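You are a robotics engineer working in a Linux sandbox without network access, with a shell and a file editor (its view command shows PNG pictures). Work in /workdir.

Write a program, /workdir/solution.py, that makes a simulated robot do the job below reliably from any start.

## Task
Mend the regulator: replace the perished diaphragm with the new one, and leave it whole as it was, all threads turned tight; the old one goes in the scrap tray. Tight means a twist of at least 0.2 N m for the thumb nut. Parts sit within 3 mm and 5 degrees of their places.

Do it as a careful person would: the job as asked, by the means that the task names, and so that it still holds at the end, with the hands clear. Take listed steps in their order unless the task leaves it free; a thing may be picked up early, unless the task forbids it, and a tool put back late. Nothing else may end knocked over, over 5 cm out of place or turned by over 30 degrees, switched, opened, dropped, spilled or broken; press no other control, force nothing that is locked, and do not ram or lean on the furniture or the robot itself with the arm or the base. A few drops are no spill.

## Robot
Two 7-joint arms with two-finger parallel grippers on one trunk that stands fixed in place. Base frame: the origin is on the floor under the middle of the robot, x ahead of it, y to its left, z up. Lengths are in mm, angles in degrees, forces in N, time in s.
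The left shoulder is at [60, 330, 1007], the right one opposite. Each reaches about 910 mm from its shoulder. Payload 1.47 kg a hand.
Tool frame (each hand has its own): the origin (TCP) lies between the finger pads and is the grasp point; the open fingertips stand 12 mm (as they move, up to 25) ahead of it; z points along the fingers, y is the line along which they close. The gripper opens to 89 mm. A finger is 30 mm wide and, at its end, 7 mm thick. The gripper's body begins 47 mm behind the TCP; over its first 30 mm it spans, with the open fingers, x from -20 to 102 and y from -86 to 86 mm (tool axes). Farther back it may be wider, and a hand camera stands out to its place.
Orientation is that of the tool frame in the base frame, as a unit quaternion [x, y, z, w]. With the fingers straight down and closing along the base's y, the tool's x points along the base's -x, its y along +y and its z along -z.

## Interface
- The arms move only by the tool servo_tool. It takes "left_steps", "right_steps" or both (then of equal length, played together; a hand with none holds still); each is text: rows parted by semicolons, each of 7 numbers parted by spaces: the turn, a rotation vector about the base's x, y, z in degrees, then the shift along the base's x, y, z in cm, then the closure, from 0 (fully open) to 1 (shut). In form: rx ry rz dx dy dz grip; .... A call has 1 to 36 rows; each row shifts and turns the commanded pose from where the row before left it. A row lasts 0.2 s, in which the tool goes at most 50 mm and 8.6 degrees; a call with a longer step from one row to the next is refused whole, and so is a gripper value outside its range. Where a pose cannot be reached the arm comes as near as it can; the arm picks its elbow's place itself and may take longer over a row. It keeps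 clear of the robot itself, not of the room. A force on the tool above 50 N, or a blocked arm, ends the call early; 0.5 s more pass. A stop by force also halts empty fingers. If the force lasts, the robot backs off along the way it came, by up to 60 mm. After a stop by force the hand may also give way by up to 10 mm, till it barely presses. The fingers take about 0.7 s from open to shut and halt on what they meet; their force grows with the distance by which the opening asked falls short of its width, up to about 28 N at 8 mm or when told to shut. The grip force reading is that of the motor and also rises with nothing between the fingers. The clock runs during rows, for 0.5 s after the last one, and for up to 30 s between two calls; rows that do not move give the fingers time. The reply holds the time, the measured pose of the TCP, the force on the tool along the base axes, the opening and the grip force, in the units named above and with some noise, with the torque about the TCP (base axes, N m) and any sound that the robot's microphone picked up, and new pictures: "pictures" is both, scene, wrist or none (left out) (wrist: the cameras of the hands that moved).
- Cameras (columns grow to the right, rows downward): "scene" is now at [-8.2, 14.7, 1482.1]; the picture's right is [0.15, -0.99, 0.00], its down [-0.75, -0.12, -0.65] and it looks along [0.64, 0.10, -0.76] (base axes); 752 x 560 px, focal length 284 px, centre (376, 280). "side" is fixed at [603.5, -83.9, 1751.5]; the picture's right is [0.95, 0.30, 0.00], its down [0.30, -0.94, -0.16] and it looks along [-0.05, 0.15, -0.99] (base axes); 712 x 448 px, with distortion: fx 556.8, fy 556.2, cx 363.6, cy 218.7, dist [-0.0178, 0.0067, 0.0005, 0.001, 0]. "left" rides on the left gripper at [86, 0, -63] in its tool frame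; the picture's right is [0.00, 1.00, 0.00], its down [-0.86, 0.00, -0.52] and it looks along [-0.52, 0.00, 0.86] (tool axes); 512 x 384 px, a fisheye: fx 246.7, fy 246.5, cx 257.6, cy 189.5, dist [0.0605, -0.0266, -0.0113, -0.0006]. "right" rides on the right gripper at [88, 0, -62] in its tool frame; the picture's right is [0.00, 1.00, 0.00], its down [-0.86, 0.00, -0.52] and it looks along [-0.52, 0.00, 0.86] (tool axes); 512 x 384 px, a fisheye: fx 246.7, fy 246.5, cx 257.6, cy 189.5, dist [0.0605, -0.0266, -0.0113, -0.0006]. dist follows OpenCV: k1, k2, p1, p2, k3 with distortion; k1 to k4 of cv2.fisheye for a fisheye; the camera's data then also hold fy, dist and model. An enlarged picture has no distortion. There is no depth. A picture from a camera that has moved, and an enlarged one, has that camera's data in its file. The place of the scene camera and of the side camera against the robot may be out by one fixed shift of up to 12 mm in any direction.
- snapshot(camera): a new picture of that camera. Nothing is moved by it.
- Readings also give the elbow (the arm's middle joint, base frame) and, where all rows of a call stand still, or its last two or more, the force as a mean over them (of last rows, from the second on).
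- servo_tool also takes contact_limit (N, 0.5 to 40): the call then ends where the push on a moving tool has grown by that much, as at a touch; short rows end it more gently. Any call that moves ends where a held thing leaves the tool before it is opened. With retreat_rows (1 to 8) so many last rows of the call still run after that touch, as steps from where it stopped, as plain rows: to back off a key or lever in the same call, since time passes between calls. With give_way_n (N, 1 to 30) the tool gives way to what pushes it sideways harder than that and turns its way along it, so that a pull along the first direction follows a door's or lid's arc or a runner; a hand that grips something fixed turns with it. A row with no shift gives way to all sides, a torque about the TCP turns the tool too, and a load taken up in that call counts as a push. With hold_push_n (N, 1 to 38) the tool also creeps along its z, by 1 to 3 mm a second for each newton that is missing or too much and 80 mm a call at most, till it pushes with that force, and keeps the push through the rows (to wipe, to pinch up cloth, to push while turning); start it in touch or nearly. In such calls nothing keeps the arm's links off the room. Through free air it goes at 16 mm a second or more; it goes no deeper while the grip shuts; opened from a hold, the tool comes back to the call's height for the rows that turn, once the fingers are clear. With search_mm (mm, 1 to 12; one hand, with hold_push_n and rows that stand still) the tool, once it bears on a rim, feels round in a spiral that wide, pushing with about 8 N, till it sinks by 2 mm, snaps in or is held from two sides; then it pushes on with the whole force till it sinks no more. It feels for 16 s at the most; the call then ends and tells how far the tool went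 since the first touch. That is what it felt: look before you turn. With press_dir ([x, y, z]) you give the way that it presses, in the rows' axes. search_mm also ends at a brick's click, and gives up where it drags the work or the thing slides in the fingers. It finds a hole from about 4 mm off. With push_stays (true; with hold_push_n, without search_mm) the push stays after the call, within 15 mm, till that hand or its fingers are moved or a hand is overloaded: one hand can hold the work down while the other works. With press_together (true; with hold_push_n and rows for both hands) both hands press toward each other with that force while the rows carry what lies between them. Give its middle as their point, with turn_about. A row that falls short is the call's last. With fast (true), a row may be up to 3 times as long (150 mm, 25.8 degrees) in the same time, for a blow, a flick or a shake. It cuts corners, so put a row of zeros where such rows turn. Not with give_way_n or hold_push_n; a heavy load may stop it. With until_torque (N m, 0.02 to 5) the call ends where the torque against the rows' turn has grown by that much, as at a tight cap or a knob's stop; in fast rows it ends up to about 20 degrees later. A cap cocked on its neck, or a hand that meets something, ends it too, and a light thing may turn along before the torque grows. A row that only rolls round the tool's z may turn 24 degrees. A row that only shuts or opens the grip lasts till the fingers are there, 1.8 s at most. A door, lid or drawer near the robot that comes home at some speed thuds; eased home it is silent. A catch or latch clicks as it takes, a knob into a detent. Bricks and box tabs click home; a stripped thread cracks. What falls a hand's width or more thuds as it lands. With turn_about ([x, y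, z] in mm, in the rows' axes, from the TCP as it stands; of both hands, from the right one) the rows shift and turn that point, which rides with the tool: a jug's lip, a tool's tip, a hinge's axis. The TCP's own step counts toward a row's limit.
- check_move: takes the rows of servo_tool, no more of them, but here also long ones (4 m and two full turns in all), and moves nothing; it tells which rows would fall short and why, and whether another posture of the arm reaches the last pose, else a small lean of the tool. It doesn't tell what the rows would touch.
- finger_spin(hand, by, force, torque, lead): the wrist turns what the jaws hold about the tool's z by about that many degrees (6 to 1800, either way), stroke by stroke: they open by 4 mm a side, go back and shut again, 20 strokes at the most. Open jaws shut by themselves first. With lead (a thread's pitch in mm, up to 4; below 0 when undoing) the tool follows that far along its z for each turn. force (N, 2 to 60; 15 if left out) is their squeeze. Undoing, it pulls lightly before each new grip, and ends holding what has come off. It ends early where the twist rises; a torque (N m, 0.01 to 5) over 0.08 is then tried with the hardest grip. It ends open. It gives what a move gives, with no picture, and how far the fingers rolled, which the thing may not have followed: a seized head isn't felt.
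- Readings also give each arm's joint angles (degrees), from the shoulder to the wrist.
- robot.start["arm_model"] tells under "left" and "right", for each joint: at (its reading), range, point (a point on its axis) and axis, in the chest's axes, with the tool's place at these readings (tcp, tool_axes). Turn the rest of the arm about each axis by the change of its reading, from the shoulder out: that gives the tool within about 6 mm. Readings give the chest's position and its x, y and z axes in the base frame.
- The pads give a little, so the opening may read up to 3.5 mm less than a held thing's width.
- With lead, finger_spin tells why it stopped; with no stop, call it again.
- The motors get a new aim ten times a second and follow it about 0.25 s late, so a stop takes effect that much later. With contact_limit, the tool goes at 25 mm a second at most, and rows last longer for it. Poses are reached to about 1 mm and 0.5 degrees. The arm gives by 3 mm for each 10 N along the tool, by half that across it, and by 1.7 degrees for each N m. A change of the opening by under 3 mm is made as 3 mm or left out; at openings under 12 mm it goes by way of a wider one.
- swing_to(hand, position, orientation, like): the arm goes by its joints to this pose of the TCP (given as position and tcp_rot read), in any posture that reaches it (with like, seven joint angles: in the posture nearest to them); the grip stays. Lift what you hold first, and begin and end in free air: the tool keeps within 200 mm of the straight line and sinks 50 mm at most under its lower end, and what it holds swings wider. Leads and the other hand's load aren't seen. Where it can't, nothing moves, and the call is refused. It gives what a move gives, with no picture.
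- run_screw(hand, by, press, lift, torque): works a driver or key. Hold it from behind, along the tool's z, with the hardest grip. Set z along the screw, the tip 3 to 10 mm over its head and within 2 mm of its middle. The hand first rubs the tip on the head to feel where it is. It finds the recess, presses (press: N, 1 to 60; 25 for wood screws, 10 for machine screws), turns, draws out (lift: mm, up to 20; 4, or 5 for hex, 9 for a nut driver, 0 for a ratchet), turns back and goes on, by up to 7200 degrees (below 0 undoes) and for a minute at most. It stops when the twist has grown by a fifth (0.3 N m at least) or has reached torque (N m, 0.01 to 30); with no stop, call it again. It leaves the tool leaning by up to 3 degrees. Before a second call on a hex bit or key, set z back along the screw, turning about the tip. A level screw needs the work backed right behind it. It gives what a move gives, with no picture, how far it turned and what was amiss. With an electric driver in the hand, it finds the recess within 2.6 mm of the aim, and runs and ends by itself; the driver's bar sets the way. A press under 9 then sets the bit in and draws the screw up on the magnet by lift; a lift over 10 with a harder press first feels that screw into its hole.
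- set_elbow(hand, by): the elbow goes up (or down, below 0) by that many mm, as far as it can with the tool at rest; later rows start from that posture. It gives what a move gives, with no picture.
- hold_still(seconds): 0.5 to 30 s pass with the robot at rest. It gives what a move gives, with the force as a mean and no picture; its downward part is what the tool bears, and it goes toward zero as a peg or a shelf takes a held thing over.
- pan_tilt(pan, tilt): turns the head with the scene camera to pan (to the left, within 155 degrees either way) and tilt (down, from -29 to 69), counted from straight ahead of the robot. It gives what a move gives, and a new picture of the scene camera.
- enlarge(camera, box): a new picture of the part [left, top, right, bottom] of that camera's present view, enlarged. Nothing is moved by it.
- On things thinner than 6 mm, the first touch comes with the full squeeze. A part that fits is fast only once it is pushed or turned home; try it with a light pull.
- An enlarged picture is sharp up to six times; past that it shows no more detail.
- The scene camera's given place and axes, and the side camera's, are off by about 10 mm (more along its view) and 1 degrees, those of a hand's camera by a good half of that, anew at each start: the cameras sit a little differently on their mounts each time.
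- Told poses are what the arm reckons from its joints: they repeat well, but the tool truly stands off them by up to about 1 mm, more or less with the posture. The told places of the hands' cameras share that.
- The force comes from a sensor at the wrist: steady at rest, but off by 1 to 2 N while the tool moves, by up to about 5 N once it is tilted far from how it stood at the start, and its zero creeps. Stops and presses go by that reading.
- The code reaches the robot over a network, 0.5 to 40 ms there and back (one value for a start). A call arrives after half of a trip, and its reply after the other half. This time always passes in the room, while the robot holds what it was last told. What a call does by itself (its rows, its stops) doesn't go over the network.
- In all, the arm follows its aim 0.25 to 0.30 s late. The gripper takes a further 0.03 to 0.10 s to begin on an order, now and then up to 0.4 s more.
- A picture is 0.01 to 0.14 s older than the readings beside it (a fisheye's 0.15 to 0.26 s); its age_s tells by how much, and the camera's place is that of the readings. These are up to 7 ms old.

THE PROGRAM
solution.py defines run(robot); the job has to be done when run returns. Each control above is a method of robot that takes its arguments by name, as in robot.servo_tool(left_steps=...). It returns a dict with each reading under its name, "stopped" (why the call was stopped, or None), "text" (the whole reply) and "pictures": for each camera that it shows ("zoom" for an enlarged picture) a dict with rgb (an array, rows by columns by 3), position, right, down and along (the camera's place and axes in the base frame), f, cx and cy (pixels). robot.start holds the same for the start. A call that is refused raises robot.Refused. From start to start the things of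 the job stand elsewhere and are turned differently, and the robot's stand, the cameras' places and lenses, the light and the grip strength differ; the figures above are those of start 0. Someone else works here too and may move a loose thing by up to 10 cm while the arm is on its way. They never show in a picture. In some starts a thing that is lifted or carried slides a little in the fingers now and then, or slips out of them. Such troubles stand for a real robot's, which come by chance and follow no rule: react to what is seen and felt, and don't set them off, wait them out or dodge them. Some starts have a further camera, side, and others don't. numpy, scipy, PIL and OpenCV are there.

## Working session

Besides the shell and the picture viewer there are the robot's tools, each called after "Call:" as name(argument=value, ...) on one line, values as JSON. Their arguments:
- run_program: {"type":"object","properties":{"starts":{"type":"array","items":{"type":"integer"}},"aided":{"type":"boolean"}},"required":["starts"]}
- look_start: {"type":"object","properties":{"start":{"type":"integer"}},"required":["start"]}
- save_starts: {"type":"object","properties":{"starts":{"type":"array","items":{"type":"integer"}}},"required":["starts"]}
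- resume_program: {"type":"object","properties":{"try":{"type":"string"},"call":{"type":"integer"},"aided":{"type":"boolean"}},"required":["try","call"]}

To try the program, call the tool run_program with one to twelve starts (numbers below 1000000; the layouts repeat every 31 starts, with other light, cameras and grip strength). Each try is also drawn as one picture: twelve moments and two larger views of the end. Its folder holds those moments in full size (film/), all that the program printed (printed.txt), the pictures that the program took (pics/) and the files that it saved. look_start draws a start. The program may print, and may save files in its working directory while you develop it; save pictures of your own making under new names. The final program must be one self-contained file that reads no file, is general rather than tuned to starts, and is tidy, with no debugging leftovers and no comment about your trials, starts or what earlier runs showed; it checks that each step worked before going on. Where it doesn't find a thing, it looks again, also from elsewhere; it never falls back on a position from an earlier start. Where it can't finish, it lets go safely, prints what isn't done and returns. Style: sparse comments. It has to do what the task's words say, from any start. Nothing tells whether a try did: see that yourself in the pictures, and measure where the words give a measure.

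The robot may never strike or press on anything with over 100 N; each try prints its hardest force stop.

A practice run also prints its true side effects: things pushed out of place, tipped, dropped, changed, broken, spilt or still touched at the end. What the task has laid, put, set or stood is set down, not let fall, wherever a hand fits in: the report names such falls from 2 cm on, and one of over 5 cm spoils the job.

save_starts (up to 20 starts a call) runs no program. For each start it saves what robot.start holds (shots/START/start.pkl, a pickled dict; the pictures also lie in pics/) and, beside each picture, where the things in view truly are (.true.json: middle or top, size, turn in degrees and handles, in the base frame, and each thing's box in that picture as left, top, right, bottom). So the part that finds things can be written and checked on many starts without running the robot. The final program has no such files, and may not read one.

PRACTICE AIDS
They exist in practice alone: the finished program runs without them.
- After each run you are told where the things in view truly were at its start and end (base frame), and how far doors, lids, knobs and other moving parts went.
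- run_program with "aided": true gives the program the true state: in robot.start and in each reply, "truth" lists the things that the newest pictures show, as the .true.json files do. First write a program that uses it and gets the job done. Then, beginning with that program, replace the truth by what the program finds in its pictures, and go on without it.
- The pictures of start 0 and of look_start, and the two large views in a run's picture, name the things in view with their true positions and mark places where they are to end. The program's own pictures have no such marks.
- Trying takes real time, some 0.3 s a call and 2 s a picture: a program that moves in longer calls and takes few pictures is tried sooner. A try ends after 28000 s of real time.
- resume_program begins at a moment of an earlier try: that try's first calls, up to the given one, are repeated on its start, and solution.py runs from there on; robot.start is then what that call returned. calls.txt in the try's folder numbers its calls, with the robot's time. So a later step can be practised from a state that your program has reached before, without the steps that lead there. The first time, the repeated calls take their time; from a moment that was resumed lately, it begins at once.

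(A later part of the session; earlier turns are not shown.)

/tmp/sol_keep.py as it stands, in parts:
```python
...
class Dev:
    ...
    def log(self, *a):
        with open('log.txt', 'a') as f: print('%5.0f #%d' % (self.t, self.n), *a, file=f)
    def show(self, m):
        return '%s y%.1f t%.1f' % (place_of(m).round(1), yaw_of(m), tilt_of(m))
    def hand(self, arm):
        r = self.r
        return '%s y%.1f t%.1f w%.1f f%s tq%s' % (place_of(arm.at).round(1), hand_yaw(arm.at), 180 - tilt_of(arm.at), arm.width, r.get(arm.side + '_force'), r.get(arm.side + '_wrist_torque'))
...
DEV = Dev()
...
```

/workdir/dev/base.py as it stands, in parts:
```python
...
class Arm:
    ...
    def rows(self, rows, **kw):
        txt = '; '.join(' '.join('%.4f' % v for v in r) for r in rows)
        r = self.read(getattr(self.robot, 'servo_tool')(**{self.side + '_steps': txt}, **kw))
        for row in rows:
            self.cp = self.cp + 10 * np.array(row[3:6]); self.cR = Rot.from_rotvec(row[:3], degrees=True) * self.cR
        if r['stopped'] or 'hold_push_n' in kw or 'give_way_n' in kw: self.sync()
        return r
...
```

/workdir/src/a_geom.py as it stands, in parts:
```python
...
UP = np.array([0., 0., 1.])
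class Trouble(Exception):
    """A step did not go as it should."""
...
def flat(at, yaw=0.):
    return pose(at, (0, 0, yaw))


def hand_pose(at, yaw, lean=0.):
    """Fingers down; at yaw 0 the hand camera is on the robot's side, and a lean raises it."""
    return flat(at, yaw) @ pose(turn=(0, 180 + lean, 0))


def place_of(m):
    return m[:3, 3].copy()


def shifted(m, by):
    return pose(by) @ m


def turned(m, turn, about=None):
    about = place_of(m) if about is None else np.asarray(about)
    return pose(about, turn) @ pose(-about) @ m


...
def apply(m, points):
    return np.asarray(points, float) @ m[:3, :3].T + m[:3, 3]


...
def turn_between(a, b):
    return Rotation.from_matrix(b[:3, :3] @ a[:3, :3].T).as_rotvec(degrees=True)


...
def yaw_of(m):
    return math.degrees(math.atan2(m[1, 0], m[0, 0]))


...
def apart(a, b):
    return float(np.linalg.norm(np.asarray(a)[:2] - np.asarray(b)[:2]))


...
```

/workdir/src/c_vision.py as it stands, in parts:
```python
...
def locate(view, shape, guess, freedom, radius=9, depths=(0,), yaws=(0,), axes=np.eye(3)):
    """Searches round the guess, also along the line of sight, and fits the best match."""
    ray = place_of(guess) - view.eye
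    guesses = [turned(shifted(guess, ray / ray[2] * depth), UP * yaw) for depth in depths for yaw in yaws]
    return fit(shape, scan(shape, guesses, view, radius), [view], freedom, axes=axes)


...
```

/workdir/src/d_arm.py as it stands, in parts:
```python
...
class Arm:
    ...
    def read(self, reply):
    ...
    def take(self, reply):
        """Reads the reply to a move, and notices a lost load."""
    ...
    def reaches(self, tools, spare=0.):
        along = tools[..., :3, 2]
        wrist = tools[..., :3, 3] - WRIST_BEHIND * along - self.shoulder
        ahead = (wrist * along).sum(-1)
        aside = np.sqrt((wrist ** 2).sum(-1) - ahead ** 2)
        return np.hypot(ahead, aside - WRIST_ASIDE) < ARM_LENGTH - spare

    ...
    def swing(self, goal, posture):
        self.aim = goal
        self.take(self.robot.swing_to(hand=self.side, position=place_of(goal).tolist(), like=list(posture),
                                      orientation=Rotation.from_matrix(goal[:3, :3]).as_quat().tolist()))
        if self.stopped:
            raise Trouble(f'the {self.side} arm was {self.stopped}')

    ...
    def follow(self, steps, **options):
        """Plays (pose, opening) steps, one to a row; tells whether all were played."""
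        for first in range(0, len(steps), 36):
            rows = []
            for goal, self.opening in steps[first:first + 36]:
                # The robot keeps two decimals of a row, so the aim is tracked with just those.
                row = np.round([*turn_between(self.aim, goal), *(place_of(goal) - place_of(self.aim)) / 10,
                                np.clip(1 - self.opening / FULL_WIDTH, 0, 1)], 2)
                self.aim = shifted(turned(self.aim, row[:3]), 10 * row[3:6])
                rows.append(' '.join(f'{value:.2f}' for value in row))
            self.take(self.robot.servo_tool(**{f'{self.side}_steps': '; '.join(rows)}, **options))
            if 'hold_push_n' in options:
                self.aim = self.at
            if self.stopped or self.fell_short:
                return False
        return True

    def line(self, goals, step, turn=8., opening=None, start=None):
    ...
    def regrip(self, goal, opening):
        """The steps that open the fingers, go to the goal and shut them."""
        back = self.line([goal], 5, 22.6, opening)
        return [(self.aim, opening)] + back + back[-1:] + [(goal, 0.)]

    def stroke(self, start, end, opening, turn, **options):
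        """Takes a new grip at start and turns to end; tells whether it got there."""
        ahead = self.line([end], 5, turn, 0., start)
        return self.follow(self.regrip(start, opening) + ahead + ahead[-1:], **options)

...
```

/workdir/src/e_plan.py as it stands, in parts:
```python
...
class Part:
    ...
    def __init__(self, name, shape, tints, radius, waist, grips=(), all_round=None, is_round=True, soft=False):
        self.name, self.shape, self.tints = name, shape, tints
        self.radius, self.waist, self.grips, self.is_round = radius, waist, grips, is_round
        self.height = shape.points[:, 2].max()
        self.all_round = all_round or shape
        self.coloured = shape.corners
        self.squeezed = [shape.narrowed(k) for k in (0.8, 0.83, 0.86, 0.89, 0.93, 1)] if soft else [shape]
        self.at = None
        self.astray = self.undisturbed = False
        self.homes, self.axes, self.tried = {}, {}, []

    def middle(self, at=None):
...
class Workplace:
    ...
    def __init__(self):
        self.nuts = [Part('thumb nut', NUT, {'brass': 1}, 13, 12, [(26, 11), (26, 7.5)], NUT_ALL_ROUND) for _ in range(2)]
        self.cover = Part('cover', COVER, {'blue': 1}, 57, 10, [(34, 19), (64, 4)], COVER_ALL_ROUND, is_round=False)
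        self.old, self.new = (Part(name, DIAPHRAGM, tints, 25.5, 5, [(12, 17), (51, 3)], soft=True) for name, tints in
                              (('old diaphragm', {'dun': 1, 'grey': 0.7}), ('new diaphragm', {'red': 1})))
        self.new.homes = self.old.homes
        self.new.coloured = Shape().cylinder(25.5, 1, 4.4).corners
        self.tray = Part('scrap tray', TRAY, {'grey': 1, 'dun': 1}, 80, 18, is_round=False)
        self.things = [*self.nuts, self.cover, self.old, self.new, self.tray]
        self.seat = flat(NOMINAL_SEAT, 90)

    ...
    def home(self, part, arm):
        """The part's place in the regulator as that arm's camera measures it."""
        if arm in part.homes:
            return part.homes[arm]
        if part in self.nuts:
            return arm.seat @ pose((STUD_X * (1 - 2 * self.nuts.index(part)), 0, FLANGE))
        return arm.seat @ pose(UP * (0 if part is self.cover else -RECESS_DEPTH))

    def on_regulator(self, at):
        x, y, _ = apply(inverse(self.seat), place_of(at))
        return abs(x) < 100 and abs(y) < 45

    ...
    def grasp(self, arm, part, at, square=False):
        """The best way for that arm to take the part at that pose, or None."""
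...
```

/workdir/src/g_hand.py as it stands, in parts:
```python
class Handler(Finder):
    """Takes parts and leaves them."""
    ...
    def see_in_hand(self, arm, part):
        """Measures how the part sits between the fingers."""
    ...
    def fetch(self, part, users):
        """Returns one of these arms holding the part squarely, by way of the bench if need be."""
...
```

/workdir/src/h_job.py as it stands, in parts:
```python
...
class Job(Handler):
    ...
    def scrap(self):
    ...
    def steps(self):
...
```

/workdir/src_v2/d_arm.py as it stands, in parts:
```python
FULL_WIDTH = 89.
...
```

```bash
cd /workdir && cat src/f_find.py src/g_hand.py
```

```text
class Finder(Workplace):
    """Moves the cameras about and finds the things."""

    def __init__(self, robot):
        super().__init__()
        self.robot = robot
        self.arms = [Arm(robot, 'left'), Arm(robot, 'right')]
        self.active = None
        self.sides = cycle([(150, 40), (60, 170), (130, 30), (90, 200)])

    def regroup(self, arm):
        """Brings the arm to a well-stretched posture over the bench."""
        if arm.aim[2, 3] < self.clear + 55:
            arm.move(arm.raised(arm.aim, self.clear + 60))
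        arm.swing(hand_pose((NOMINAL_SEAT[0] - 60, 150 * arm.sign, self.clear + 60), 75 * arm.sign), WORK_POSTURE)

    def stow(self):
        if self.active:
            self.regroup(self.active)
            self.active.rest()
            self.active = None

    def use(self, arm):
        if self.active is not arm:
            self.stow()
            self.active = arm
            self.regroup(arm)

    def arm_near(self, point):
        if self.active and apart(point, self.active.shoulder) < 660:
            return self.active
        return min(self.arms, key=lambda arm: apart(point, arm.shoulder))

    def overlook(self, arm, point, height, yaw=75, lead=45, opening=FULL_WIDTH):
        """Brings the hand over the point and that far past it, but never far behind the regulator."""
        self.use(arm)
        tcp = np.array([*point[:2], height]) + lead * heading(yaw * arm.sign)
        tcp[:2] = np.clip(tcp[:2], (500, -600), place_of(self.seat)[:2] + (30, WORK_AREA[1, 1]))
        arm.travel(arm.drawn_in(hand_pose(tcp, yaw * arm.sign), 12), self.clear, opening)

    def overview(self, arm, y):
        """A wide picture of the bench from the front."""
        self.overlook(arm, (self.seat[0, 3] - 90, y), self.clear + 70, 30, 0)
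        return arm.look()

    def survey(self):
        """A picture of the bench from the head."""
        self.stow()
        whole = View(self.robot.pan_tilt(pan=0, tilt=48)['pictures']['scene'])
        corners = [(x, y, self.bench) for x in (470, 850) for y in (-560, 560)]
        pixels = np.clip(whole.pixels(corners), 0, whole.rgb.shape[1::-1])
        frame = [int(v) for v in (*pixels.min(0), *pixels.max(0))]
        return View(self.robot.enlarge(camera='scene', box=frame)['pictures']['zoom'])

    def masked(self, view, part):
        """The view, blind to other things of the part's colour."""
        if part in (self.old, self.tray):
            view.lookalikes.add(self.cards())
        for other in self.others(part):
            if other.tints.keys() == part.tints.keys():
                view.lookalikes.add(other.shape, other.at)
        return view

    def candidates(self, view, part, centre, half):
        """Rough poses of the part; what shows in front of the regulator is taken to lie on it."""
        if part in self.nuts:
            view.lookalikes.add(PIPES, self.seat)
        body = Shape().add(BODY, self.seat)
        for at in sightings(self.masked(view, part), part, centre, half):
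            if centre[2] < self.bench + 1:
                ray = (view.eye - part.middle(at)) / (view.eye - part.middle(at))[2] * np.arange(0, 80, 2)[:, None]
                at = shifted(at, ray[np.flatnonzero(body.gaps(place_of(at) + ray) < 6).max(initial=0)])
            if self.in_work_area(place_of(at)) and not (part is self.tray and self.on_regulator(at)):
                yield at

    def search(self, part, level):
        """Yields rough poses of the part, looking from the head and then from the hands."""
        yield from self.candidates(self.survey(), part, np.array([600, 0, level]), 520)
        for y, from_front in ((200, True), (-200, True), (-60, False), (60, False), (-400, True)):
            point = np.array([self.seat[0, 3], self.seat[1, 3] + y, level])
            arm = self.arm_near(point)
            if from_front:
                view = self.overview(arm, point[1])
            else:
                self.overlook(arm, point, self.clear + 60)
                view = arm.look()
            yield from self.candidates(view, part, point, 260)

    def see(self, arm, part, guess):
        """The part's pose from where the hand is, if it still lies much as guessed; else None."""
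        view = arm.look(part.middle(guess), 2 * part.radius + 45)
        standing = tilt_of(guess) < 1
        spin = 0 if part.is_round or not standing else 3
        at, support = locate(view, part.shape if standing else part.all_round, guess, (4, 4, 2, 0, 0, spin),
                             yaws=range(-16, 17, 4) if spin else (0,))
        share = colour_share(view, part, at)
        DEV.log('  see', part.name, DEV.show(at), round(support, 2), round(share, 2), DEV.true(part, at))  #D
        if support < (0.55 if standing else 0.42) or share < 0.5:
            return None
        ray, drop = part.middle(at) - view.eye, guess[2, 3] - at[2, 3]
        return shifted(at, ray / ray[2] * drop) if abs(drop) < 2.5 else at

    def examine(self, part, rough):
        """The part's pose near a rough one, however it lies, from two sides; or None."""
        point = part.middle(rough)
        arm, views = self.arm_near(point), []
        for yaw in next(self.sides):
            self.overlook(arm, point, self.clear + part.radius / 2, yaw, 0)
            views.append(self.masked(arm.look(point, 2 * part.radius + 110), part))
        at, support = best_pose(views, part, rough)
        DEV.log('  examine', part.name, DEV.show(at), round(support, 2), DEV.true(part, at)); DEV.case(self, part, rough, views)  #D
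        twins = [other for other in self.others(part) if other.shape is part.shape]
        if (support < (0.58 if part in self.nuts else 0.45)
                or any(np.linalg.norm(other.middle() - part.middle(at)) < 10 for other in twins)
                or PIPES.gap(apply(inverse(self.seat), [part.middle(at)])) < 0):
            return None
        return self.at_rest(part, at)

    def find(self, part):
        """Looks for the part round its last place, then everywhere."""
        def places():
            if part.at is not None:
                if self.on_regulator(part.at):
                    yield part.at
                point = self.on_bench(place_of(part.at))
                arm = self.arm_near(point)
                self.overlook(arm, point, self.clear + 60)
                yield from self.candidates(arm.look(), part, point, 200)
            if part is self.old:
                yield shifted(self.tray.at, UP * TRAY_FLOOR)
                yield shifted(self.seat, UP * -RECESS_DEPTH)
            yield from self.search(part, self.bench)

        part.astray = True
        for place in places():
            at = self.examine(part, place)
            if at is not None:
                part.at, part.astray = at, False
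                return
        raise Trouble(f'the {part.name} was not found')

    def see_regulator(self, arm, guess):
        """The whole regulator in one picture of the hand camera, which may be uncalibrated."""
        view = arm.look(place_of(guess), 240)
        for rough in sightings(view, self.cover, place_of(guess), 40)[:1]:
            rough = flat(place_of(rough), yaw_of(guess) + wrap(yaw_of(rough) - yaw_of(guess), 180))
            at, support = locate(view, WHOLE, rough, (5, 5, 8, 0, 0, 3), 12, range(-16, 17, 8), range(-12, 13, 4))
            DEV.log('  regulator', arm.side, DEV.show(at), round(support, 2))  #D
            if support > 0.45:
                return view, at
        return view, None

    def calibrate(self, arm, guess):
        """Finds the regulator and the camera's true mount together, from several sides."""
        views, poses = [], []
        arm.mount = np.eye(4)
        for yaw, height in ((85, 58), (30, 28), (90, 3), (140, 28), (195, 33), (165, 48), (110, 43), (50, 48)):
            self.overlook(arm, place_of(guess), self.clear + height, yaw, opening=70)
            view, at = self.see_regulator(arm, guess)
            if at is not None:
                views.append(view)
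                poses.append(at)
                guess = flat((*place_of(at)[:2], guess[2, 3]), yaw_of(at))
            if len(views) == 5 or not views and yaw == 30:
                break
        if len(views) < 3:
            return False
        equations = np.vstack([np.c_[view.told[:3, :3], -np.eye(3)] for view in views] + [0.05 * np.eye(3, 6)])
        solved = np.linalg.lstsq(equations, np.r_[-np.ravel([place_of(at) for at in poses]), 0, 0, 0], rcond=None)[0]
        seat, mount = flat(solved[3:], np.median([yaw_of(at) for at in poses])), pose(solved[:3])
        height = self.feel_seat(arm, seat) if all(a.seat is None for a in self.arms) else self.seat[2, 3]
        rise = UP * (height - seat[2, 3])
        for view in views:
            view.mount = mount @ pose(view.told[:3, :3].T @ rise)
        seat, support = fit(WHOLE, shifted(seat, rise), views, (5, 5, 0, 0, 0, 2), (2.5, 1.2, 0.7, 0.7),
                            mount_freedom=(5, 5, 5, 0.7, 0.7, 0.7))
        DEV.log('calibrated', arm.side, DEV.show(seat), round(support, 2), len(views), place_of(views[0].mount).round(1), DEV.true(self.cover, seat))  #D
        if support > 0.4:
            arm.seat, arm.mount = seat, views[0].mount
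        return support > 0.4

    def feel_seat(self, arm, seat):
        """Touches the top of the cover, since pictures from above leave its height open."""
        top = place_of(seat) + UP * (self.cover.height + tip_ahead(0))
        arm.travel(arm.drawn_in(hand_pose(top + UP * 25, arm.yaw_along(yaw_of(seat)))), self.clear, 0.)
        if not arm.feel(shifted(arm.aim, UP * -50)):
            raise Trouble('the cover was not felt where it was seen')
        height = arm.at[2, 3] - self.cover.height - tip_ahead(0)
        arm.move(shifted(arm.aim, UP * 20))
        return height

    def get_bearings(self):
        self.stow()
        for arm in self.arms:
            arm.seat = None
            arm.rest()
        for rough in self.search(self.cover, self.seat[2, 3]):
            first = self.arm_near(place_of(rough))
            self.seat = flat((*place_of(rough)[:2], self.seat[2, 3]), 90)
            if self.calibrate(first, rough):
                break
        else:
            self.seat = flat(NOMINAL_SEAT, 90)
            raise Trouble('the regulator was not found')
        self.seat = first.seat
        second = self.arms[1 - self.arms.index(first)]
        if not self.calibrate(second, self.seat):
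            raise Trouble(f'the {second.side} hand camera could not be calibrated')
        for part in (*self.nuts, self.cover, self.old):
            part.at, part.undisturbed = self.home(part, first), True


class Handler(Finder):
    """Takes parts and leaves them."""

    def free_spot(self, arm, part, in_hand, width, taker):
        """A tool pose that leaves the part on bare bench near by, where the taker can get it squarely."""
        view = self.overview(arm, self.seat[1, 3])
        cell = 5.
        points = grid(self.on_bench(place_of(self.seat)), 350, cell)
        bare = disc_mean(view.tinted(points, bench=1), 0, 2) > 0.5
        gap = cv2.distanceTransform(bare.astype(np.uint8), cv2.DIST_L2, 5) * cell
        if not part.is_round:
            along = np.round(25 * heading(yaw_of(self.seat))[:2] / cell).astype(int)
            gap = np.min([np.roll(gap, k * along, (0, 1)) for k in (-1, 0, 1)], 0) - 10
        cost = np.linalg.norm(points - self.on_bench(place_of(part.at)), axis=2) - 3 * np.minimum(gap, 70)
        usable = (gap > 36) & (points[..., 0] < self.seat[0, 3] + 10) & (points[..., 0] > 500)
        for user in (arm, taker):
            usable &= np.linalg.norm((points - user.shoulder)[..., :2], axis=2) < 690
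        for point in points[usable][np.argsort(cost[usable])][:1200:3]:
            spot = flat(point, yaw_of(self.seat))
            tool = self.placing(arm, part, spot, in_hand, width)
            later = tool is not None and self.grasp(taker, part, spot, square=True)
            if later and later.cost < 6 + 8 * len(part.tried):
                return tool
        raise Trouble(f'there is no free place for the {part.name}')

    def approach(self, arm, part, grasp):
        """Brings the open fingers round the part after a last look; returns the tool pose."""
        self.use(arm)
        arm.travel(backed_off(grasp.tool, part.height + 14), self.clear, grasp.width + 12)
        part.astray = True
        at = self.see(arm, part, part.at)
        if at is None:
            raise Trouble(f'the {part.name} is no longer where it was')
        tool, part.at = at @ inverse(part.at) @ grasp.tool, at
        part.tried.append(tool)
        arm.move(backed_off(tool, part.height + 4))
        arm.feel(tool, 4, 5)
        if np.linalg.norm(place_of(arm.at) - place_of(tool)) > 3.5:
            raise Trouble(f'the fingers met something on the way to the {part.name}')
        arm.in_hand = inverse(arm.at) @ at
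        if part.undisturbed and grasp.square:
            self.see_in_hand(arm, part)
            at = arm.at @ arm.in_hand
            part.homes[arm] = flat(place_of(at), yaw_of(at))
            DEV.log('home', part.name, DEV.show(part.homes[arm]))  #D
        return tool

    def pick(self, arm, part, grasp):
        DEV.log('pick', part.name, arm.side, DEV.tool(grasp.tool), grasp[1:])  #D
        tool = self.approach(arm, part, grasp)
        part.undisturbed = False
        arm.jaws(0.)
        if not grasp.width - (4 if grasp.width == part.width else 14) < arm.width < grasp.width + 2.5:
            raise Trouble(f'the {part.name} is not between the fingers')
        if part in self.nuts and self.on_stud(part.at):
            self.unscrew(arm, part, tool)
        if part.is_round and grasp.square:
            arm.in_hand = hand_pose(UP * part.hold, 0)
        arm.held, arm.held_width, part.astray, part.tried = part, arm.width, False, []
        arm.move(arm.drawn_in(shifted(arm.aim, UP * 20), -3), step=5)

    def unscrew(self, arm, nut, tool):
        """Turns the nut, with a light pull toward the end of the thread, till it comes away."""
        travel = max(self.seat[2, 3] + STUD_TOP - 3 - nut.at[2, 3], 0)
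        for count in range(int(4 * travel / PITCH) + 16):
            rise = min(count * PITCH / 4, travel)
            level = shifted(tool, UP * rise)
            end = shifted(turned(level, UP * 45), UP * (4 if rise > travel - 2.5 else 0.5))
            if not arm.stroke(turned(level, UP * -45), end, nut.width + 7, 22.6):
                raise Trouble(f'turning the nut was {arm.stopped}')
            DEV.log('    stroke', count, round(arm.at[2, 3] - level[2, 3], 1), DEV.hand(arm))  #D
            if arm.width < nut.width - 4:
                raise Trouble('the nut is no longer between the fingers')
            if arm.at[2, 3] - level[2, 3] > 2.7 and not arm.feel(shifted(arm.aim, UP * 4), 4):
                DEV.log('free after', count + 1, DEV.hand(arm))  #D
                return
            tool = arm.eased(tool)
            if apart(place_of(tool), place_of(self.home(nut, arm))) < 6:
                nut.axes[arm] = place_of(tool)[:2]
        raise Trouble('the nut does not come off')

    def see_in_hand(self, arm, part):
        """Measures how the part sits between the fingers."""
        guess = arm.at @ arm.in_hand
        view = arm.look(part.middle(guess), 2 * part.radius + 30)
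        yaws = (0,) if part.is_round else range(-12, 13, 4)
        freedom = (3, 1, 1.5, 0.5, 2, 0 if part.is_round else 4)
        fits = [locate(view, shape, guess, freedom, 8, (-6, 0, 6), yaws, arm.at[:3, :3])
                for shape in (part.squeezed if arm.held else [part.shape])]
        at, support = max(fits, key=lambda found: found[1])
        DEV.log('  in hand', part.name, DEV.rel(arm, at), [round(s, 2) for _, s in fits], DEV.true(part, at))  #D
        if support < 0.5:
            raise Trouble(f'the {part.name} sits askew in the fingers')
        arm.in_hand = inverse(arm.at) @ at

    def release(self, arm, part):
        part.astray = True
        arm.jaws(arm.held_width + 13)
        arm.move(backed_off(arm.aim, part.height + 14), step=10)

    def confirm(self, arm, part, expected, tolerance):
        """Checks that the part just left by the hand sits as expected."""
        part.at, part.astray = expected, True
        at = self.see(arm, part, expected)
        if at is None or np.linalg.norm(place_of(at) - place_of(expected)) > tolerance:
            raise Trouble(f'the {part.name} does not sit as it should')
        part.at, part.astray = at, False

    def set_down(self, arm, part, tool):
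        arm.travel(shifted(tool, UP * 35), self.clear)
        arm.move(shifted(tool, UP * 20))
        touched = arm.feel(shifted(tool, UP * -10))
        DEV.log('set down', part.name, DEV.hand(arm), touched, round(arm.at[2, 3] - tool[2, 3], 1))  #D
        if not touched or arm.at[2, 3] > tool[2, 3] + 14:
            raise Trouble(f'the {part.name} did not come to rest at the height expected')
        part.at = self.at_rest(part, tool @ arm.in_hand)
        self.release(arm, part)
        if tilt_of(tool) > 172 and tilt_of(part.at) < 1:
            self.confirm(arm, part, part.at, 12)

    def park(self, part, taker=None):
        """Moves the part to a free place on the bench, and sets it as nearly upright as can be."""
        grasps = {arm: self.grasp(arm, part, part.at) for arm in self.arms}
        able = [arm for arm in self.arms if grasps[arm]]
        if not able:
            part.astray = True
            raise Trouble(f'no hand can get at the {part.name}')
        arm = min(able, key=lambda arm: grasps[arm].cost + 0.05 * apart(place_of(part.at), arm.shoulder))
        grasp = grasps[arm]
        taker = taker or next(iter(part.homes), arm)
        tool = self.free_spot(arm, part, inverse(grasp.tool) @ part.at, grasp.width, taker)
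        spot = self.at_rest(part, tool @ inverse(grasp.tool) @ part.at)
        self.pick(arm, part, grasp)
        if grasp.square:
            tool = self.placing(arm, part, flat(self.on_bench(part.middle(spot)), yaw_of(spot)), arm.in_hand, grasp.width)
        self.set_down(arm, part, tool)

    def fetch(self, part, users):
        """Returns one of these arms holding the part squarely, by way of the bench if need be."""
        for _ in range(5):
            if part.astray:
                self.find(part)
            for arm in users:
                grasp = tilt_of(part.at) < 1 and self.grasp(arm, part, part.at, square=True)
                if grasp:
                    self.pick(arm, part, grasp)
                    return arm
            self.park(part, users[0])
        raise Trouble(f'the {part.name} cannot be got hold of')

    def let_go(self):
        """Leaves the hands empty and above the work."""
        arm = self.active
        if arm is None:
            return
        part = arm.held
        if not part and arm.aim[2, 3] < self.clear - 2:
            arm.jaws(max(arm.width + 8 * (arm.opening < 5), 20))
        self.regroup(arm)
        if part:
            part.at = arm.at @ arm.in_hand
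            self.set_down(arm, part, self.free_spot(arm, part, arm.in_hand, round(arm.held_width), arm))
```

```bash
cd /workdir && cat src/h_job.py; cat dev/devlog.py; cat build.sh; cat dev/lg
```

```text
TORQUES = (0.33, 0.33, 0.28, 0.24)
TRIES = 7


class Job(Handler):
    def tool_for(self, arm, part, at):
        """The tool pose that puts the held part there, turned whichever way suits the wrist."""
        tool = at @ inverse(arm.in_hand)
        turn = arm.yaw_along(yaw_of(self.seat) if part.is_round else hand_yaw(tool)) - hand_yaw(tool)
        tool = turned(tool, UP * turn, place_of(at))
        if tilt_of(tool) > 177.5:
            tool = hand_pose((0, 0, 0), hand_yaw(tool))
            tool = shifted(tool, place_of(at) - apply(tool, place_of(arm.in_hand)))
        return tool

    def lower_into_place(self, part, rim, depth):
        """Fetches the part and lowers it past a rim that high, till it is at most depth over its home."""
        arm = self.fetch(part, sorted(part.homes or self.arms, key=lambda a: apart(place_of(self.seat), a.shoulder)))
        home = self.home(part, arm)
        arm.travel(shifted(self.tool_for(arm, part, home), UP * (rim + 14)), self.clear)
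        for _ in range(2):
            self.see_in_hand(arm, part)
            tool = self.tool_for(arm, part, home)
            arm.move(shifted(tool, UP * (rim + 8)))
            arm.settle(shifted(tool, UP * (rim + 3)))
            arm.feel(shifted(arm.aim, UP * -(rim + 7)), 4)
            DEV.log('lower', part.name, (place_of(arm.at) - place_of(tool)).round(1), DEV.hand(arm))  #D
            if arm.at[2, 3] - tool[2, 3] > depth:
                arm.follow([(arm.aim, 0.)] * 3, hold_push_n=6, search_mm=3)
                DEV.log('searched', part.name, (place_of(arm.at) - place_of(tool)).round(1), DEV.hand(arm))  #D
            if arm.at[2, 3] - tool[2, 3] < depth:
                return arm, tool
            arm.move(shifted(tool, UP * (rim + 14)), step=5)
        raise Trouble(f'the {part.name} did not go into its place')

    def nut_grip(self, arm, nut):
        x, y, z = apply(self.home(nut, arm), UP * nut.hold)
        return hand_pose((*nut.axes.get(arm, (x, y)), z), arm.yaw_along(yaw_of(self.seat)))

    def run_down(self, nut):
        """Starts the nut on its stud and turns it till it bears; returns the arm."""
        arm, tool = self.lower_into_place(nut, STUD_TOP - FLANGE, 8.3)
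        pressed = shifted(tool, UP * (arm.at[2, 3] - tool[2, 3] - 2.5))
        grip = self.nut_grip(arm, nut)
        arm.follow(arm.line([pressed, *(turned(pressed, UP * k, place_of(grip)) for k in (45, -45))], 2, 15))
        arm.held, nut.at, nut.astray = None, shifted(self.home(nut, arm), UP * 4), True
        for count in range(1, 40):
            level = shifted(grip, UP * max(6 - count * PITCH / 4, 0))
            end = shifted(turned(level, UP * -45), UP * (-3 if count < 4 else -0.5))
            if not arm.stroke(turned(level, UP * 45), end, nut.width + 7, 15, until_torque=0.15):
                DEV.log('run down after', count, DEV.hand(arm))  #D
                return arm
            DEV.log('    stroke', count, DEV.hand(arm))  #D
            if arm.width < nut.width - 4:
                raise Trouble('the nut is no longer between the fingers')
            grip = arm.eased(grip)
            nut.axes[arm] = place_of(grip)[:2]
        raise Trouble('the nut does not take the thread')

    def tighten(self, arm, nut):
        """Turns the nut till it resists with well over the twist asked for."""
        tool = self.nut_grip(arm, nut)
        for torque in TORQUES:
            arm.follow(arm.regrip(turned(tool, UP * 25), nut.width + 7))
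            arm.follow(arm.line([turned(tool, UP * -35)], 5, 3), until_torque=torque)
            DEV.log('tight', torque, DEV.hand(arm), arm.stopped[:50])  #D
            if 'torque' in arm.stopped and arm.width > nut.width - 4:
                break
        else:
            raise Trouble('the nut does not come tight')
        arm.jaws(nut.width + 7)
        arm.move(tool, shifted(tool, UP * 25), step=10)
        self.confirm(arm, nut, self.home(nut, arm), 2.5)

    def take_stock(self):
        for part in (self.tray, self.new):
            if part.at is None:
                self.find(part)

    def take_off(self, part):
        for _ in range(5):
            if part.astray:
                self.find(part)
            if tilt_of(part.at) < 1 and part.at[2, 3] < self.bench + 3:
                return
            self.park(part)
        raise Trouble(f'the {part.name} cannot be stood on the bench')

    def measure_recess(self):
        """Lets a hand that can fetch the new diaphragm see how the old one sits."""
        if self.old.astray:
            self.find(self.old)
        for arm in self.arms:
            grasp = self.grasp(arm, self.old, self.old.at, square=True)
            if grasp and not self.old.homes and self.grasp(arm, self.new, self.new.at, square=True):
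                self.approach(arm, self.old, grasp)
                arm.move(backed_off(arm.aim, 30), step=10)
                self.old.astray, self.old.tried = False, []

    def scrap(self):
        old, tray = self.old, self.tray
        for part in (tray, old):
            if part.astray:
                self.find(part)
        if self.in_tray(old.at):
            return
        arm = self.fetch(old, [min(self.arms, key=lambda arm: apart(place_of(tray.at), arm.shoulder))])
        self.overlook(arm, place_of(tray.at), self.clear + 30)
        at = self.see(arm, tray, tray.at)
        tool = at is not None and self.placing(arm, old, shifted(at, UP * TRAY_FLOOR), arm.in_hand, old.width)
        if at is None or tool is None:
            tray.astray = True
            raise Trouble('the scrap tray is no longer where it was')
        tray.at = at
        self.set_down(arm, old, tool)

    def fit_part(self, part, rim):
        arm, _ = self.lower_into_place(part, rim, 2.5)
        part.at = self.home(part, arm)
        self.release(arm, part)
        self.confirm(arm, part, part.at, 2.7)

    def screw_on(self, nut):
        self.tighten(self.run_down(nut), nut)

    def check_tight(self, nut):
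        arm = next(iter(nut.homes))
        self.use(arm)
        tool = self.nut_grip(arm, nut)
        arm.travel(shifted(tool, UP * 22), self.clear, nut.width + 12)
        if arm.feel(tool, 4, 5) and arm.at[2, 3] > tool[2, 3] + 2.5:
            raise Trouble('the fingers met something on the way to the nut')
        self.tighten(arm, nut)

    def attempt(self, name, step):
        for count in range(TRIES):
            try:
                if count:
                    self.let_go()
                step()
                return True
            except (Trouble, self.robot.Refused) as trouble:
                print(f'While {name}: {trouble}.')
                DEV.trouble(self)  #D
        return False

    def steps(self):
        first, second = self.nuts
        return [('finding the regulator', self.get_bearings),
                ('finding the tray and the new diaphragm', self.take_stock),
                ('taking off the first nut', lambda: self.take_off(first)),
                ('taking off the second nut', lambda: self.take_off(second)),
                ('taking off the cover', lambda: self.take_off(self.cover)),
                ('measuring the recess', self.measure_recess),
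                ('scrapping the old diaphragm', self.scrap),
                ('fitting the new diaphragm', lambda: self.fit_part(self.new, RECESS_DEPTH)),
                ('fitting the cover', lambda: self.fit_part(self.cover, STUD_TOP)),
                ('fitting the first nut', lambda: self.screw_on(first)),
                ('fitting the second nut', lambda: self.screw_on(second)),
                ('checking that the second nut is tight', lambda: self.check_tight(second)),
                ('checking that the first nut is tight', lambda: self.check_tight(first))]

    def do(self, steps):
        undone = []
        for index, (name, step) in enumerate(steps):
            DEV.log('==', name); DEV.save(self)  #D
            if not self.attempt(name, step):
                self.attempt('letting go', self.let_go)
                undone.append(name)
                if step != self.scrap or self.old.undisturbed:
                    undone += [later for later, _ in steps[index + 1:]]
                    break
        self.attempt('clearing the hands', self.stow)
        if undone:
            print(f'Not done: {", ".join(undone)}.')
        DEV.end()  #D


def run(robot):
    robot = DEV.wrap(robot)  #D
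    job = Job(robot)
    job.do(job.steps())

import pickle, sys
np.set_printoptions(suppress=True, linewidth=200)
class Proxy:
    def __init__(self, robot):
        self._r = robot; self.start = robot.start; self.Refused = robot.Refused
    def __getattr__(self, name):
        f = getattr(self._r, name)
        def call(**k):
            DEV.n += 1
            if DEV.hook: DEV.hook(name, k)
            r = f(**k); DEV.reply(r); return r
        return call
class Dev:
    hook = None; t = 0; elbow = 0; truth = []; seen = set(); n = 0; pics = {}; r = {}
    def wrap(self, robot):
        return Proxy(robot)
    def reply(self, r):
        if r.get('truth'): self.truth = r['truth']
        if 'left_elbow' not in r: return
        self.t = r['time']; self.elbow = max(self.elbow, r['left_elbow'][1]); self.r = r
        keys = ('time', 'left_', 'right_', 'chest', 'head', 'right joints', 'left joints', 'hardest', 'stops so far')
        x = ' | '.join(l for l in r['text'].split('\n') if not l.startswith(keys))
        if x and self.t > 0 and not r.get('pictures'): self.log('    reply:', x[:260])
        for k in ('leant', 'thud', 'crack'):
            if k in x and k not in self.seen: self.seen.add(k); print('NOTE t=%.0f' % self.t, x[:100])
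    def picture(self, arm, view):
        view.meta = dict(n=self.n, mount=arm.mount, tool=arm.at, width=arm.width, side=arm.side, truth=self.truth, key=(tuple(view.picture['position']), view.picture['f'], view.picture['cx']))
        self.pics[self.n] = view.meta
        pickle.dump(self.pics, open('pics.pkl', 'wb'))
    def case(self, job, part, rough, views):
        pickle.dump(dict(part=job.things.index(part), rough=rough, seat=job.seat, things=[(p.at, p.astray) for p in job.things],
                         views=[(v.meta, {**v.picture, 'rgb': cv2.imencode('.png', v.rgb)[1]}) for v in views]), open('case_%03d.pkl' % self.n, 'wb'))
    def tool(self, m):
        return '%s y%.0f lean %.0f roll %.0f' % (place_of(m).round(1), hand_yaw(m), math.degrees(math.asin(m[2, 0])), math.degrees(math.asin(m[2, 1])))
    def true(self, part, at):
        key = {'old diaphragm': 'perished'}.get(part.name, part.name.split()[0])
        ts = self.truth['things'] if isinstance(self.truth, dict) else self.truth
        c = apply(at, UP * part.height / 2)
        ts = [t for t in ts if key in t['name'] and 'centre' in t]
        if not ts: return ''
        t = min(ts, key=lambda t: np.linalg.norm(t['centre'] - c))
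        return '| err %s true yaw %s tilt %s' % ((c - t['centre']).round(1), t['yaw'], t['tilt'])
    def log(self, *a):
        with open('log.txt', 'a') as f: print('%5.0f #%d' % (self.t, self.n), *a, file=f)
    def show(self, m):
        return '%s y%.1f t%.1f' % (place_of(m).round(1), yaw_of(m), tilt_of(m))
    def hand(self, arm):
        r = self.r
        return '%s y%.1f t%.1f w%.1f f%s tq%s' % (place_of(arm.at).round(1), hand_yaw(arm.at), 180 - tilt_of(arm.at), arm.width, r.get(arm.side + '_force'), r.get(arm.side + '_wrist_torque'))
    def rel(self, arm, at):
        g = inverse(arm.at) @ at
        return '%s tilt %s yaw %.1f w%.1f' % (place_of(g).round(2), np.degrees(g[:2, 2]).round(1), wrap(yaw_of(at) - hand_yaw(arm.at), 180), arm.width)
    def trouble(self, job):
        self.log('TROUBLE', sys.exc_info()[1]); self.save(job)
    def save(self, job):
        ps = {k: {a: b for a, b in vars(p).items() if a in ('at', 'astray', 'undisturbed', 'tried')} for k, p in enumerate(job.things)}
        for k, p in enumerate(job.things):
            ps[k]['homes'] = {a.side: h for a, h in p.homes.items()}; ps[k]['axes'] = {a.side: h for a, h in p.axes.items()}
        arms = [{**{k: v for k, v in vars(a).items() if k not in ('robot', 'held', 'lens')}, 'lens': {**a.lens, 'rgb': a.lens['rgb'].shape},
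                 'held': job.things.index(a.held) if a.held else None} for a in job.arms]
        pickle.dump(dict(parts=ps, arms=arms, seat=job.seat, active=job.arms.index(job.active) if job.active else None, n=self.n, t=self.t), open('state_%03d.pkl' % self.n, 'wb'))
    def restore(self, robot, s):
        robot = Proxy(robot); self.n = s['n']
        real = Arm.__init__; Arm.__init__ = lambda *a: None
        job = Job(robot); Arm.__init__ = real
        for a, d in zip(job.arms, s['arms']):
            vars(a).update(d); a.robot = robot; a.lens = {**d['lens'], 'rgb': np.zeros(d['lens']['rgb'], np.uint8)}
            a.held = None if d['held'] is None else job.things[d['held']]
        for k, p in enumerate(job.things):
            d = s['parts'][k]
            vars(p).update({a: d[a] for a in ('at', 'astray', 'undisturbed', 'tried')})
            p.homes.update({a: d['homes'][a.side] for a in job.arms if a.side in d['homes']})
            p.axes.update({a: d['axes'][a.side] for a in job.arms if a.side in d['axes']})
        job.seat = s['seat']; job.active = None if s['active'] is None else job.arms[s['active']]
        return job
    def end(self):
        self.log('end; max left elbow y', self.elbow)
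DEV = Dev()
#!/bin/bash
# build.sh dev [extra] | final
cd /workdir
if [ "$1" = final ]; then cat src/*.py | grep -v '#D$' > solution.py
else (cat src/[a-d]_*.py dev/devlog.py src/[e-h]_*.py; [ -n "$2" ] && cat "$2") > solution.py; fi
python3 -m py_compile solution.py && wc -l solution.py
#!/bin/bash
# lg RUN from to
grep -v 'stroke\|force on the tool changed\|hypoth' /workdir/runs/$1/log.txt | awk -F'#' -v a=${2:-0} -v b=${3:-99999} '{split($2,x," "); if (x[1]>=a && x[1]<=b) print}' | sed 's/np.int64//; s/np.True_/T/; s/np.False_/F/; s/np.float64//; s/true yaw/ty/' | cut -c1-${W:-190}
```

```bash
cd /workdir && cp -r src src_v3 && cat > /tmp/ed.py <<'EOF'
def sub(p, old, new, n=1):
    p = '/workdir/src/' + p
    s = open(p).read()
    assert s.count(old) == n, (p, s.count(old), old)
    open(p, 'w').write(s.replace(old, new))
EOF
cat > /tmp/e1.py <<'EOF'
exec(open('/tmp/ed.py').read())
sub('d_arm.py', '''            rows = []
            for goal, self.opening in steps[first:first + 36]:
                # The robot keeps two decimals of a row, so the aim is tracked with just those.
                row = np.round([*turn_between(self.aim, goal), *(place_of(goal) - place_of(self.aim)) / 10,
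                                np.clip(1 - self.opening / FULL_WIDTH, 0, 1)], 2)
                self.aim = shifted(turned(self.aim, row[:3]), 10 * row[3:6])
                rows.append(' '.join(f'{value:.2f}' for value in row))
            self.take(self.robot.servo_tool(**{f'{self.side}_steps': '; '.join(rows)}, **options))
''', '''            aim, rows = self.aim, []
            for goal, opening in steps[first:first + 36]:
                # The robot keeps two decimals of a row, so the aim is tracked with just those.
                row = np.round([*turn_between(aim, goal), *(place_of(goal) - place_of(aim)) / 10,
                                np.clip(1 - opening / FULL_WIDTH, 0, 1)], 2)
                aim = shifted(turned(aim, row[:3]), 10 * row[3:6])
                rows.append(' '.join(f'{value:.2f}' for value in row))
            reply = self.robot.servo_tool(**{f'{self.side}_steps': '; '.join(rows)}, **options)
            self.aim, self.opening = aim, opening
            self.take(reply)
''')
sub('d_arm.py', '''        self.aim = goal
        self.take(self.robot.swing_to(hand=self.side, position=place_of(goal).tolist(), like=list(posture),
                                      orientation=Rotation.from_matrix(goal[:3, :3]).as_quat().tolist()))
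''', '''        reply = self.robot.swing_to(hand=self.side, position=place_of(goal).tolist(), like=list(posture),
                                    orientation=Rotation.from_matrix(goal[:3, :3]).as_quat().tolist())
        self.aim = goal
        self.take(reply)
''')
sub('d_arm.py', "back = self.line([goal], 5, 22.6, opening)", "back = self.line([goal], 1.2, 22.6, opening)")
sub('d_arm.py', "ahead = self.line([end], 5, turn, 0., start)", "ahead = self.line([end], 1.2, turn, 0., start)")

sub('e_plan.py', "        self.homes, self.axes, self.tried = {}, {}, []\n", "        self.homes, self.axes, self.tried = {}, {}, []\n")
sub('e_plan.py', "        self.new.homes = self.old.homes\n", "")
sub('e_plan.py', '''    def on_regulator(self, at):''', '''    def on_regulator(self, at):''')

sub('g_hand.py', '''        if part.undisturbed and grasp.square:
            self.see_in_hand(arm, part)
            at = arm.at @ arm.in_hand
            part.homes[arm] = flat(place_of(at), yaw_of(at))
            DEV.log('home', part.name, DEV.show(part.homes[arm]))  #D
''', '''        if part.undisturbed and part in self.nuts:
            self.see_in_hand(arm, part)
            close = arm.at @ arm.in_hand
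            DEV.log('home', part.name, DEV.show(close), (place_of(close) - place_of(self.home(part, arm))).round(1))  #D
            if np.linalg.norm(place_of(close) - place_of(self.home(part, arm))) < 1.5:
                part.homes[arm] = flat(place_of(close), yaw_of(close))
''')
sub('g_hand.py', '''        fits = [locate(view, shape, guess, freedom, 8, (-6, 0, 6), yaws, arm.at[:3, :3])
                for shape in (part.squeezed if arm.held else [part.shape])]
''', '''        shapes, depths = (part.squeezed, (0, -5, 5)) if arm.held else ([part.shape], (0,))
        fits = [locate(view, shape, guess, freedom, 8, (depth,), yaws, arm.at[:3, :3])
                for shape in shapes for depth in depths]
''')
sub('g_hand.py', '''class Handler(Finder):
    """Takes parts and leaves them."""
''', '''class Handler(Finder):
    """Takes parts and leaves them."""

    def fitters(self, part):
        """The arms that can put the part in its home, the best first."""
        def height(arm):
            return hand_pose(apply(self.home(part, arm), UP * (part.hold + 25)), 0)

        nearest = sorted(self.arms, key=lambda arm: apart(place_of(self.home(part, arm)), arm.shoulder))
        return list(part.axes) or [arm for arm in nearest if arm.reaches(height(arm), 3)] or nearest[:1]
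''')
sub('g_hand.py', "        taker = taker or next(iter(part.homes), arm)\n", "        taker = taker or (arm if part.undisturbed else self.fitters(part)[0])\n")
sub('h_job.py', "        arm = self.fetch(part, sorted(part.homes or self.arms, key=lambda a: apart(place_of(self.seat), a.shoulder)))\n",
 "        arm = self.fetch(part, self.fitters(part))\n")
s = open('/workdir/src/h_job.py').read()
a = s.index('    def measure_recess'); b = s.index('    def scrap(self)')
open('/workdir/src/h_job.py', 'w').write(s[:a] + s[b:])
sub('h_job.py', "                ('measuring the recess', self.measure_recess),\n", "")
sub('h_job.py', "        arm = next(iter(nut.homes))\n", "        arm = self.fitters(nut)[0]\n")
sub('h_job.py', '''            if not arm.stroke(turned(level, UP * 45), end, nut.width + 7, 15, until_torque=0.15):
                DEV.log('run down after', count, DEV.hand(arm))  #D
                return arm
            DEV.log('    stroke', count, DEV.hand(arm))  #D
            if arm.width < nut.width - 4:
                raise Trouble('the nut is no longer between the fingers')
''', '''            turns_freely = arm.stroke(turned(level, UP * 45), end, nut.width + 7, 15, until_torque=0.15)
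            DEV.log('    stroke', count, DEV.hand(arm))  #D
            if arm.width < nut.width - 4:
                raise Trouble('the nut is no longer between the fingers')
            if not turns_freely:
                DEV.log('run down after', count, DEV.hand(arm))  #D
                if count < 16:
                    raise Trouble('the nut binds before it is down')
                return arm
''')
sub('h_job.py', "TRIES = 7", "TRIES = 9")
EOF
python3 /tmp/e1.py && ./build.sh dev && grep -h "in hand" runs/020_start10/log.txt | cut -c1-200 | head -20; grep -h "run down after\|free after" runs/0{18,19,20}_*/log.txt | awk '{print $3,$4,$5,$6}' | sort | uniq -c
```

```text
1530 solution.py
  118 #65   in hand thumb nut [-0.04 -0.27 27.72] tilt [-0.2  0.2] yaw 0.0 w38.5 [1.0] | err [0.7 0.5 0.5] true yaw -90.0 tilt 0
  247 #110   in hand thumb nut [-0.59 -0.63 27.5 ] tilt [-0.4 -0. ] yaw 0.2 w38.5 [1.0] | err [ 0.8 -0.7  0.8] true yaw -90.0 tilt 0
  372 #152   in hand cover [ 0.21  0.68 35.36] tilt [-0.1  0.2] yaw 0.4 w46.0 [0.78] | err [ 0.5 -0.6  0.5] true yaw -90.0 tilt 0
  399 #169   in hand old diaphragm [ 0.32  0.28 33.78] tilt [0.1 0.2] yaw 0.0 w24.0 [0.85] | err [0.5 0.6 0.8] true yaw -90.0 tilt 0
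  482 #215   in hand new diaphragm [-0.59 -0.38 33.82] tilt [0.4 0.4] yaw 0.0 w11.2 [0.66, 0.81, 0.84, 0.71, 0.56, 0.45] | err [0.7 1.2 0.3] true yaw 127.0 tilt 1
  511 #233   in hand cover [-0.08 -0.14 35.26] tilt [-0.2  0.1] yaw 0.0 w34.3 [0.85] | err [ 0.9 -0.5  1.3] true yaw -90.0 tilt 0
  538 #251   in hand thumb nut [ 0.09  0.01 28.48] tilt [-0.5  0.2] yaw 0.0 w24.9 [1.0] | err [0.1 1.  0.9] true yaw -51.0 tilt 1
  674 #296   in hand thumb nut [-0.13  0.08 27.83] tilt [-0.5  0.2] yaw -0.0 w24.9 [1.0] | err [ 1.  -1.   0.4] true yaw -51.0 tilt 1
      1 free after 1 [654.8
      2 free after 25 [
      2 free after 25 [654.7
      1 free after 25 [654.8
      1 free after 25 [655.3
      1 free after 25 [655.6
      1 free after 25 [656.2
      1 run down after 1
      7 run down after 24grep: runs/019_*/log.txt: No such file or directory
```

```bash
cd /workdir && cat > /tmp/e2.py <<'EOF'
exec(open('/tmp/ed.py').read())
sub('g_hand.py', '''        def height(arm):
            return hand_pose(apply(self.home(part, arm), UP * (part.hold + 25)), 0)

        nearest = sorted(self.arms, key=lambda arm: apart(place_of(self.home(part, arm)), arm.shoulder))
        return list(part.axes) or [arm for arm in nearest if arm.reaches(height(arm), 3)] or nearest[:1]
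''', '''        tool = hand_pose(apply(self.home(part, self.arms[0]), UP * (part.hold + 25)), 0)
        nearest = sorted(self.arms, key=lambda arm: apart(place_of(tool), arm.shoulder))
        return list(part.axes) or [arm for arm in nearest if arm.reaches(tool, 3)] or nearest[:1]
''')
EOF
python3 /tmp/e2.py && ./build.sh dev
```

```text
1528 solution.py
```

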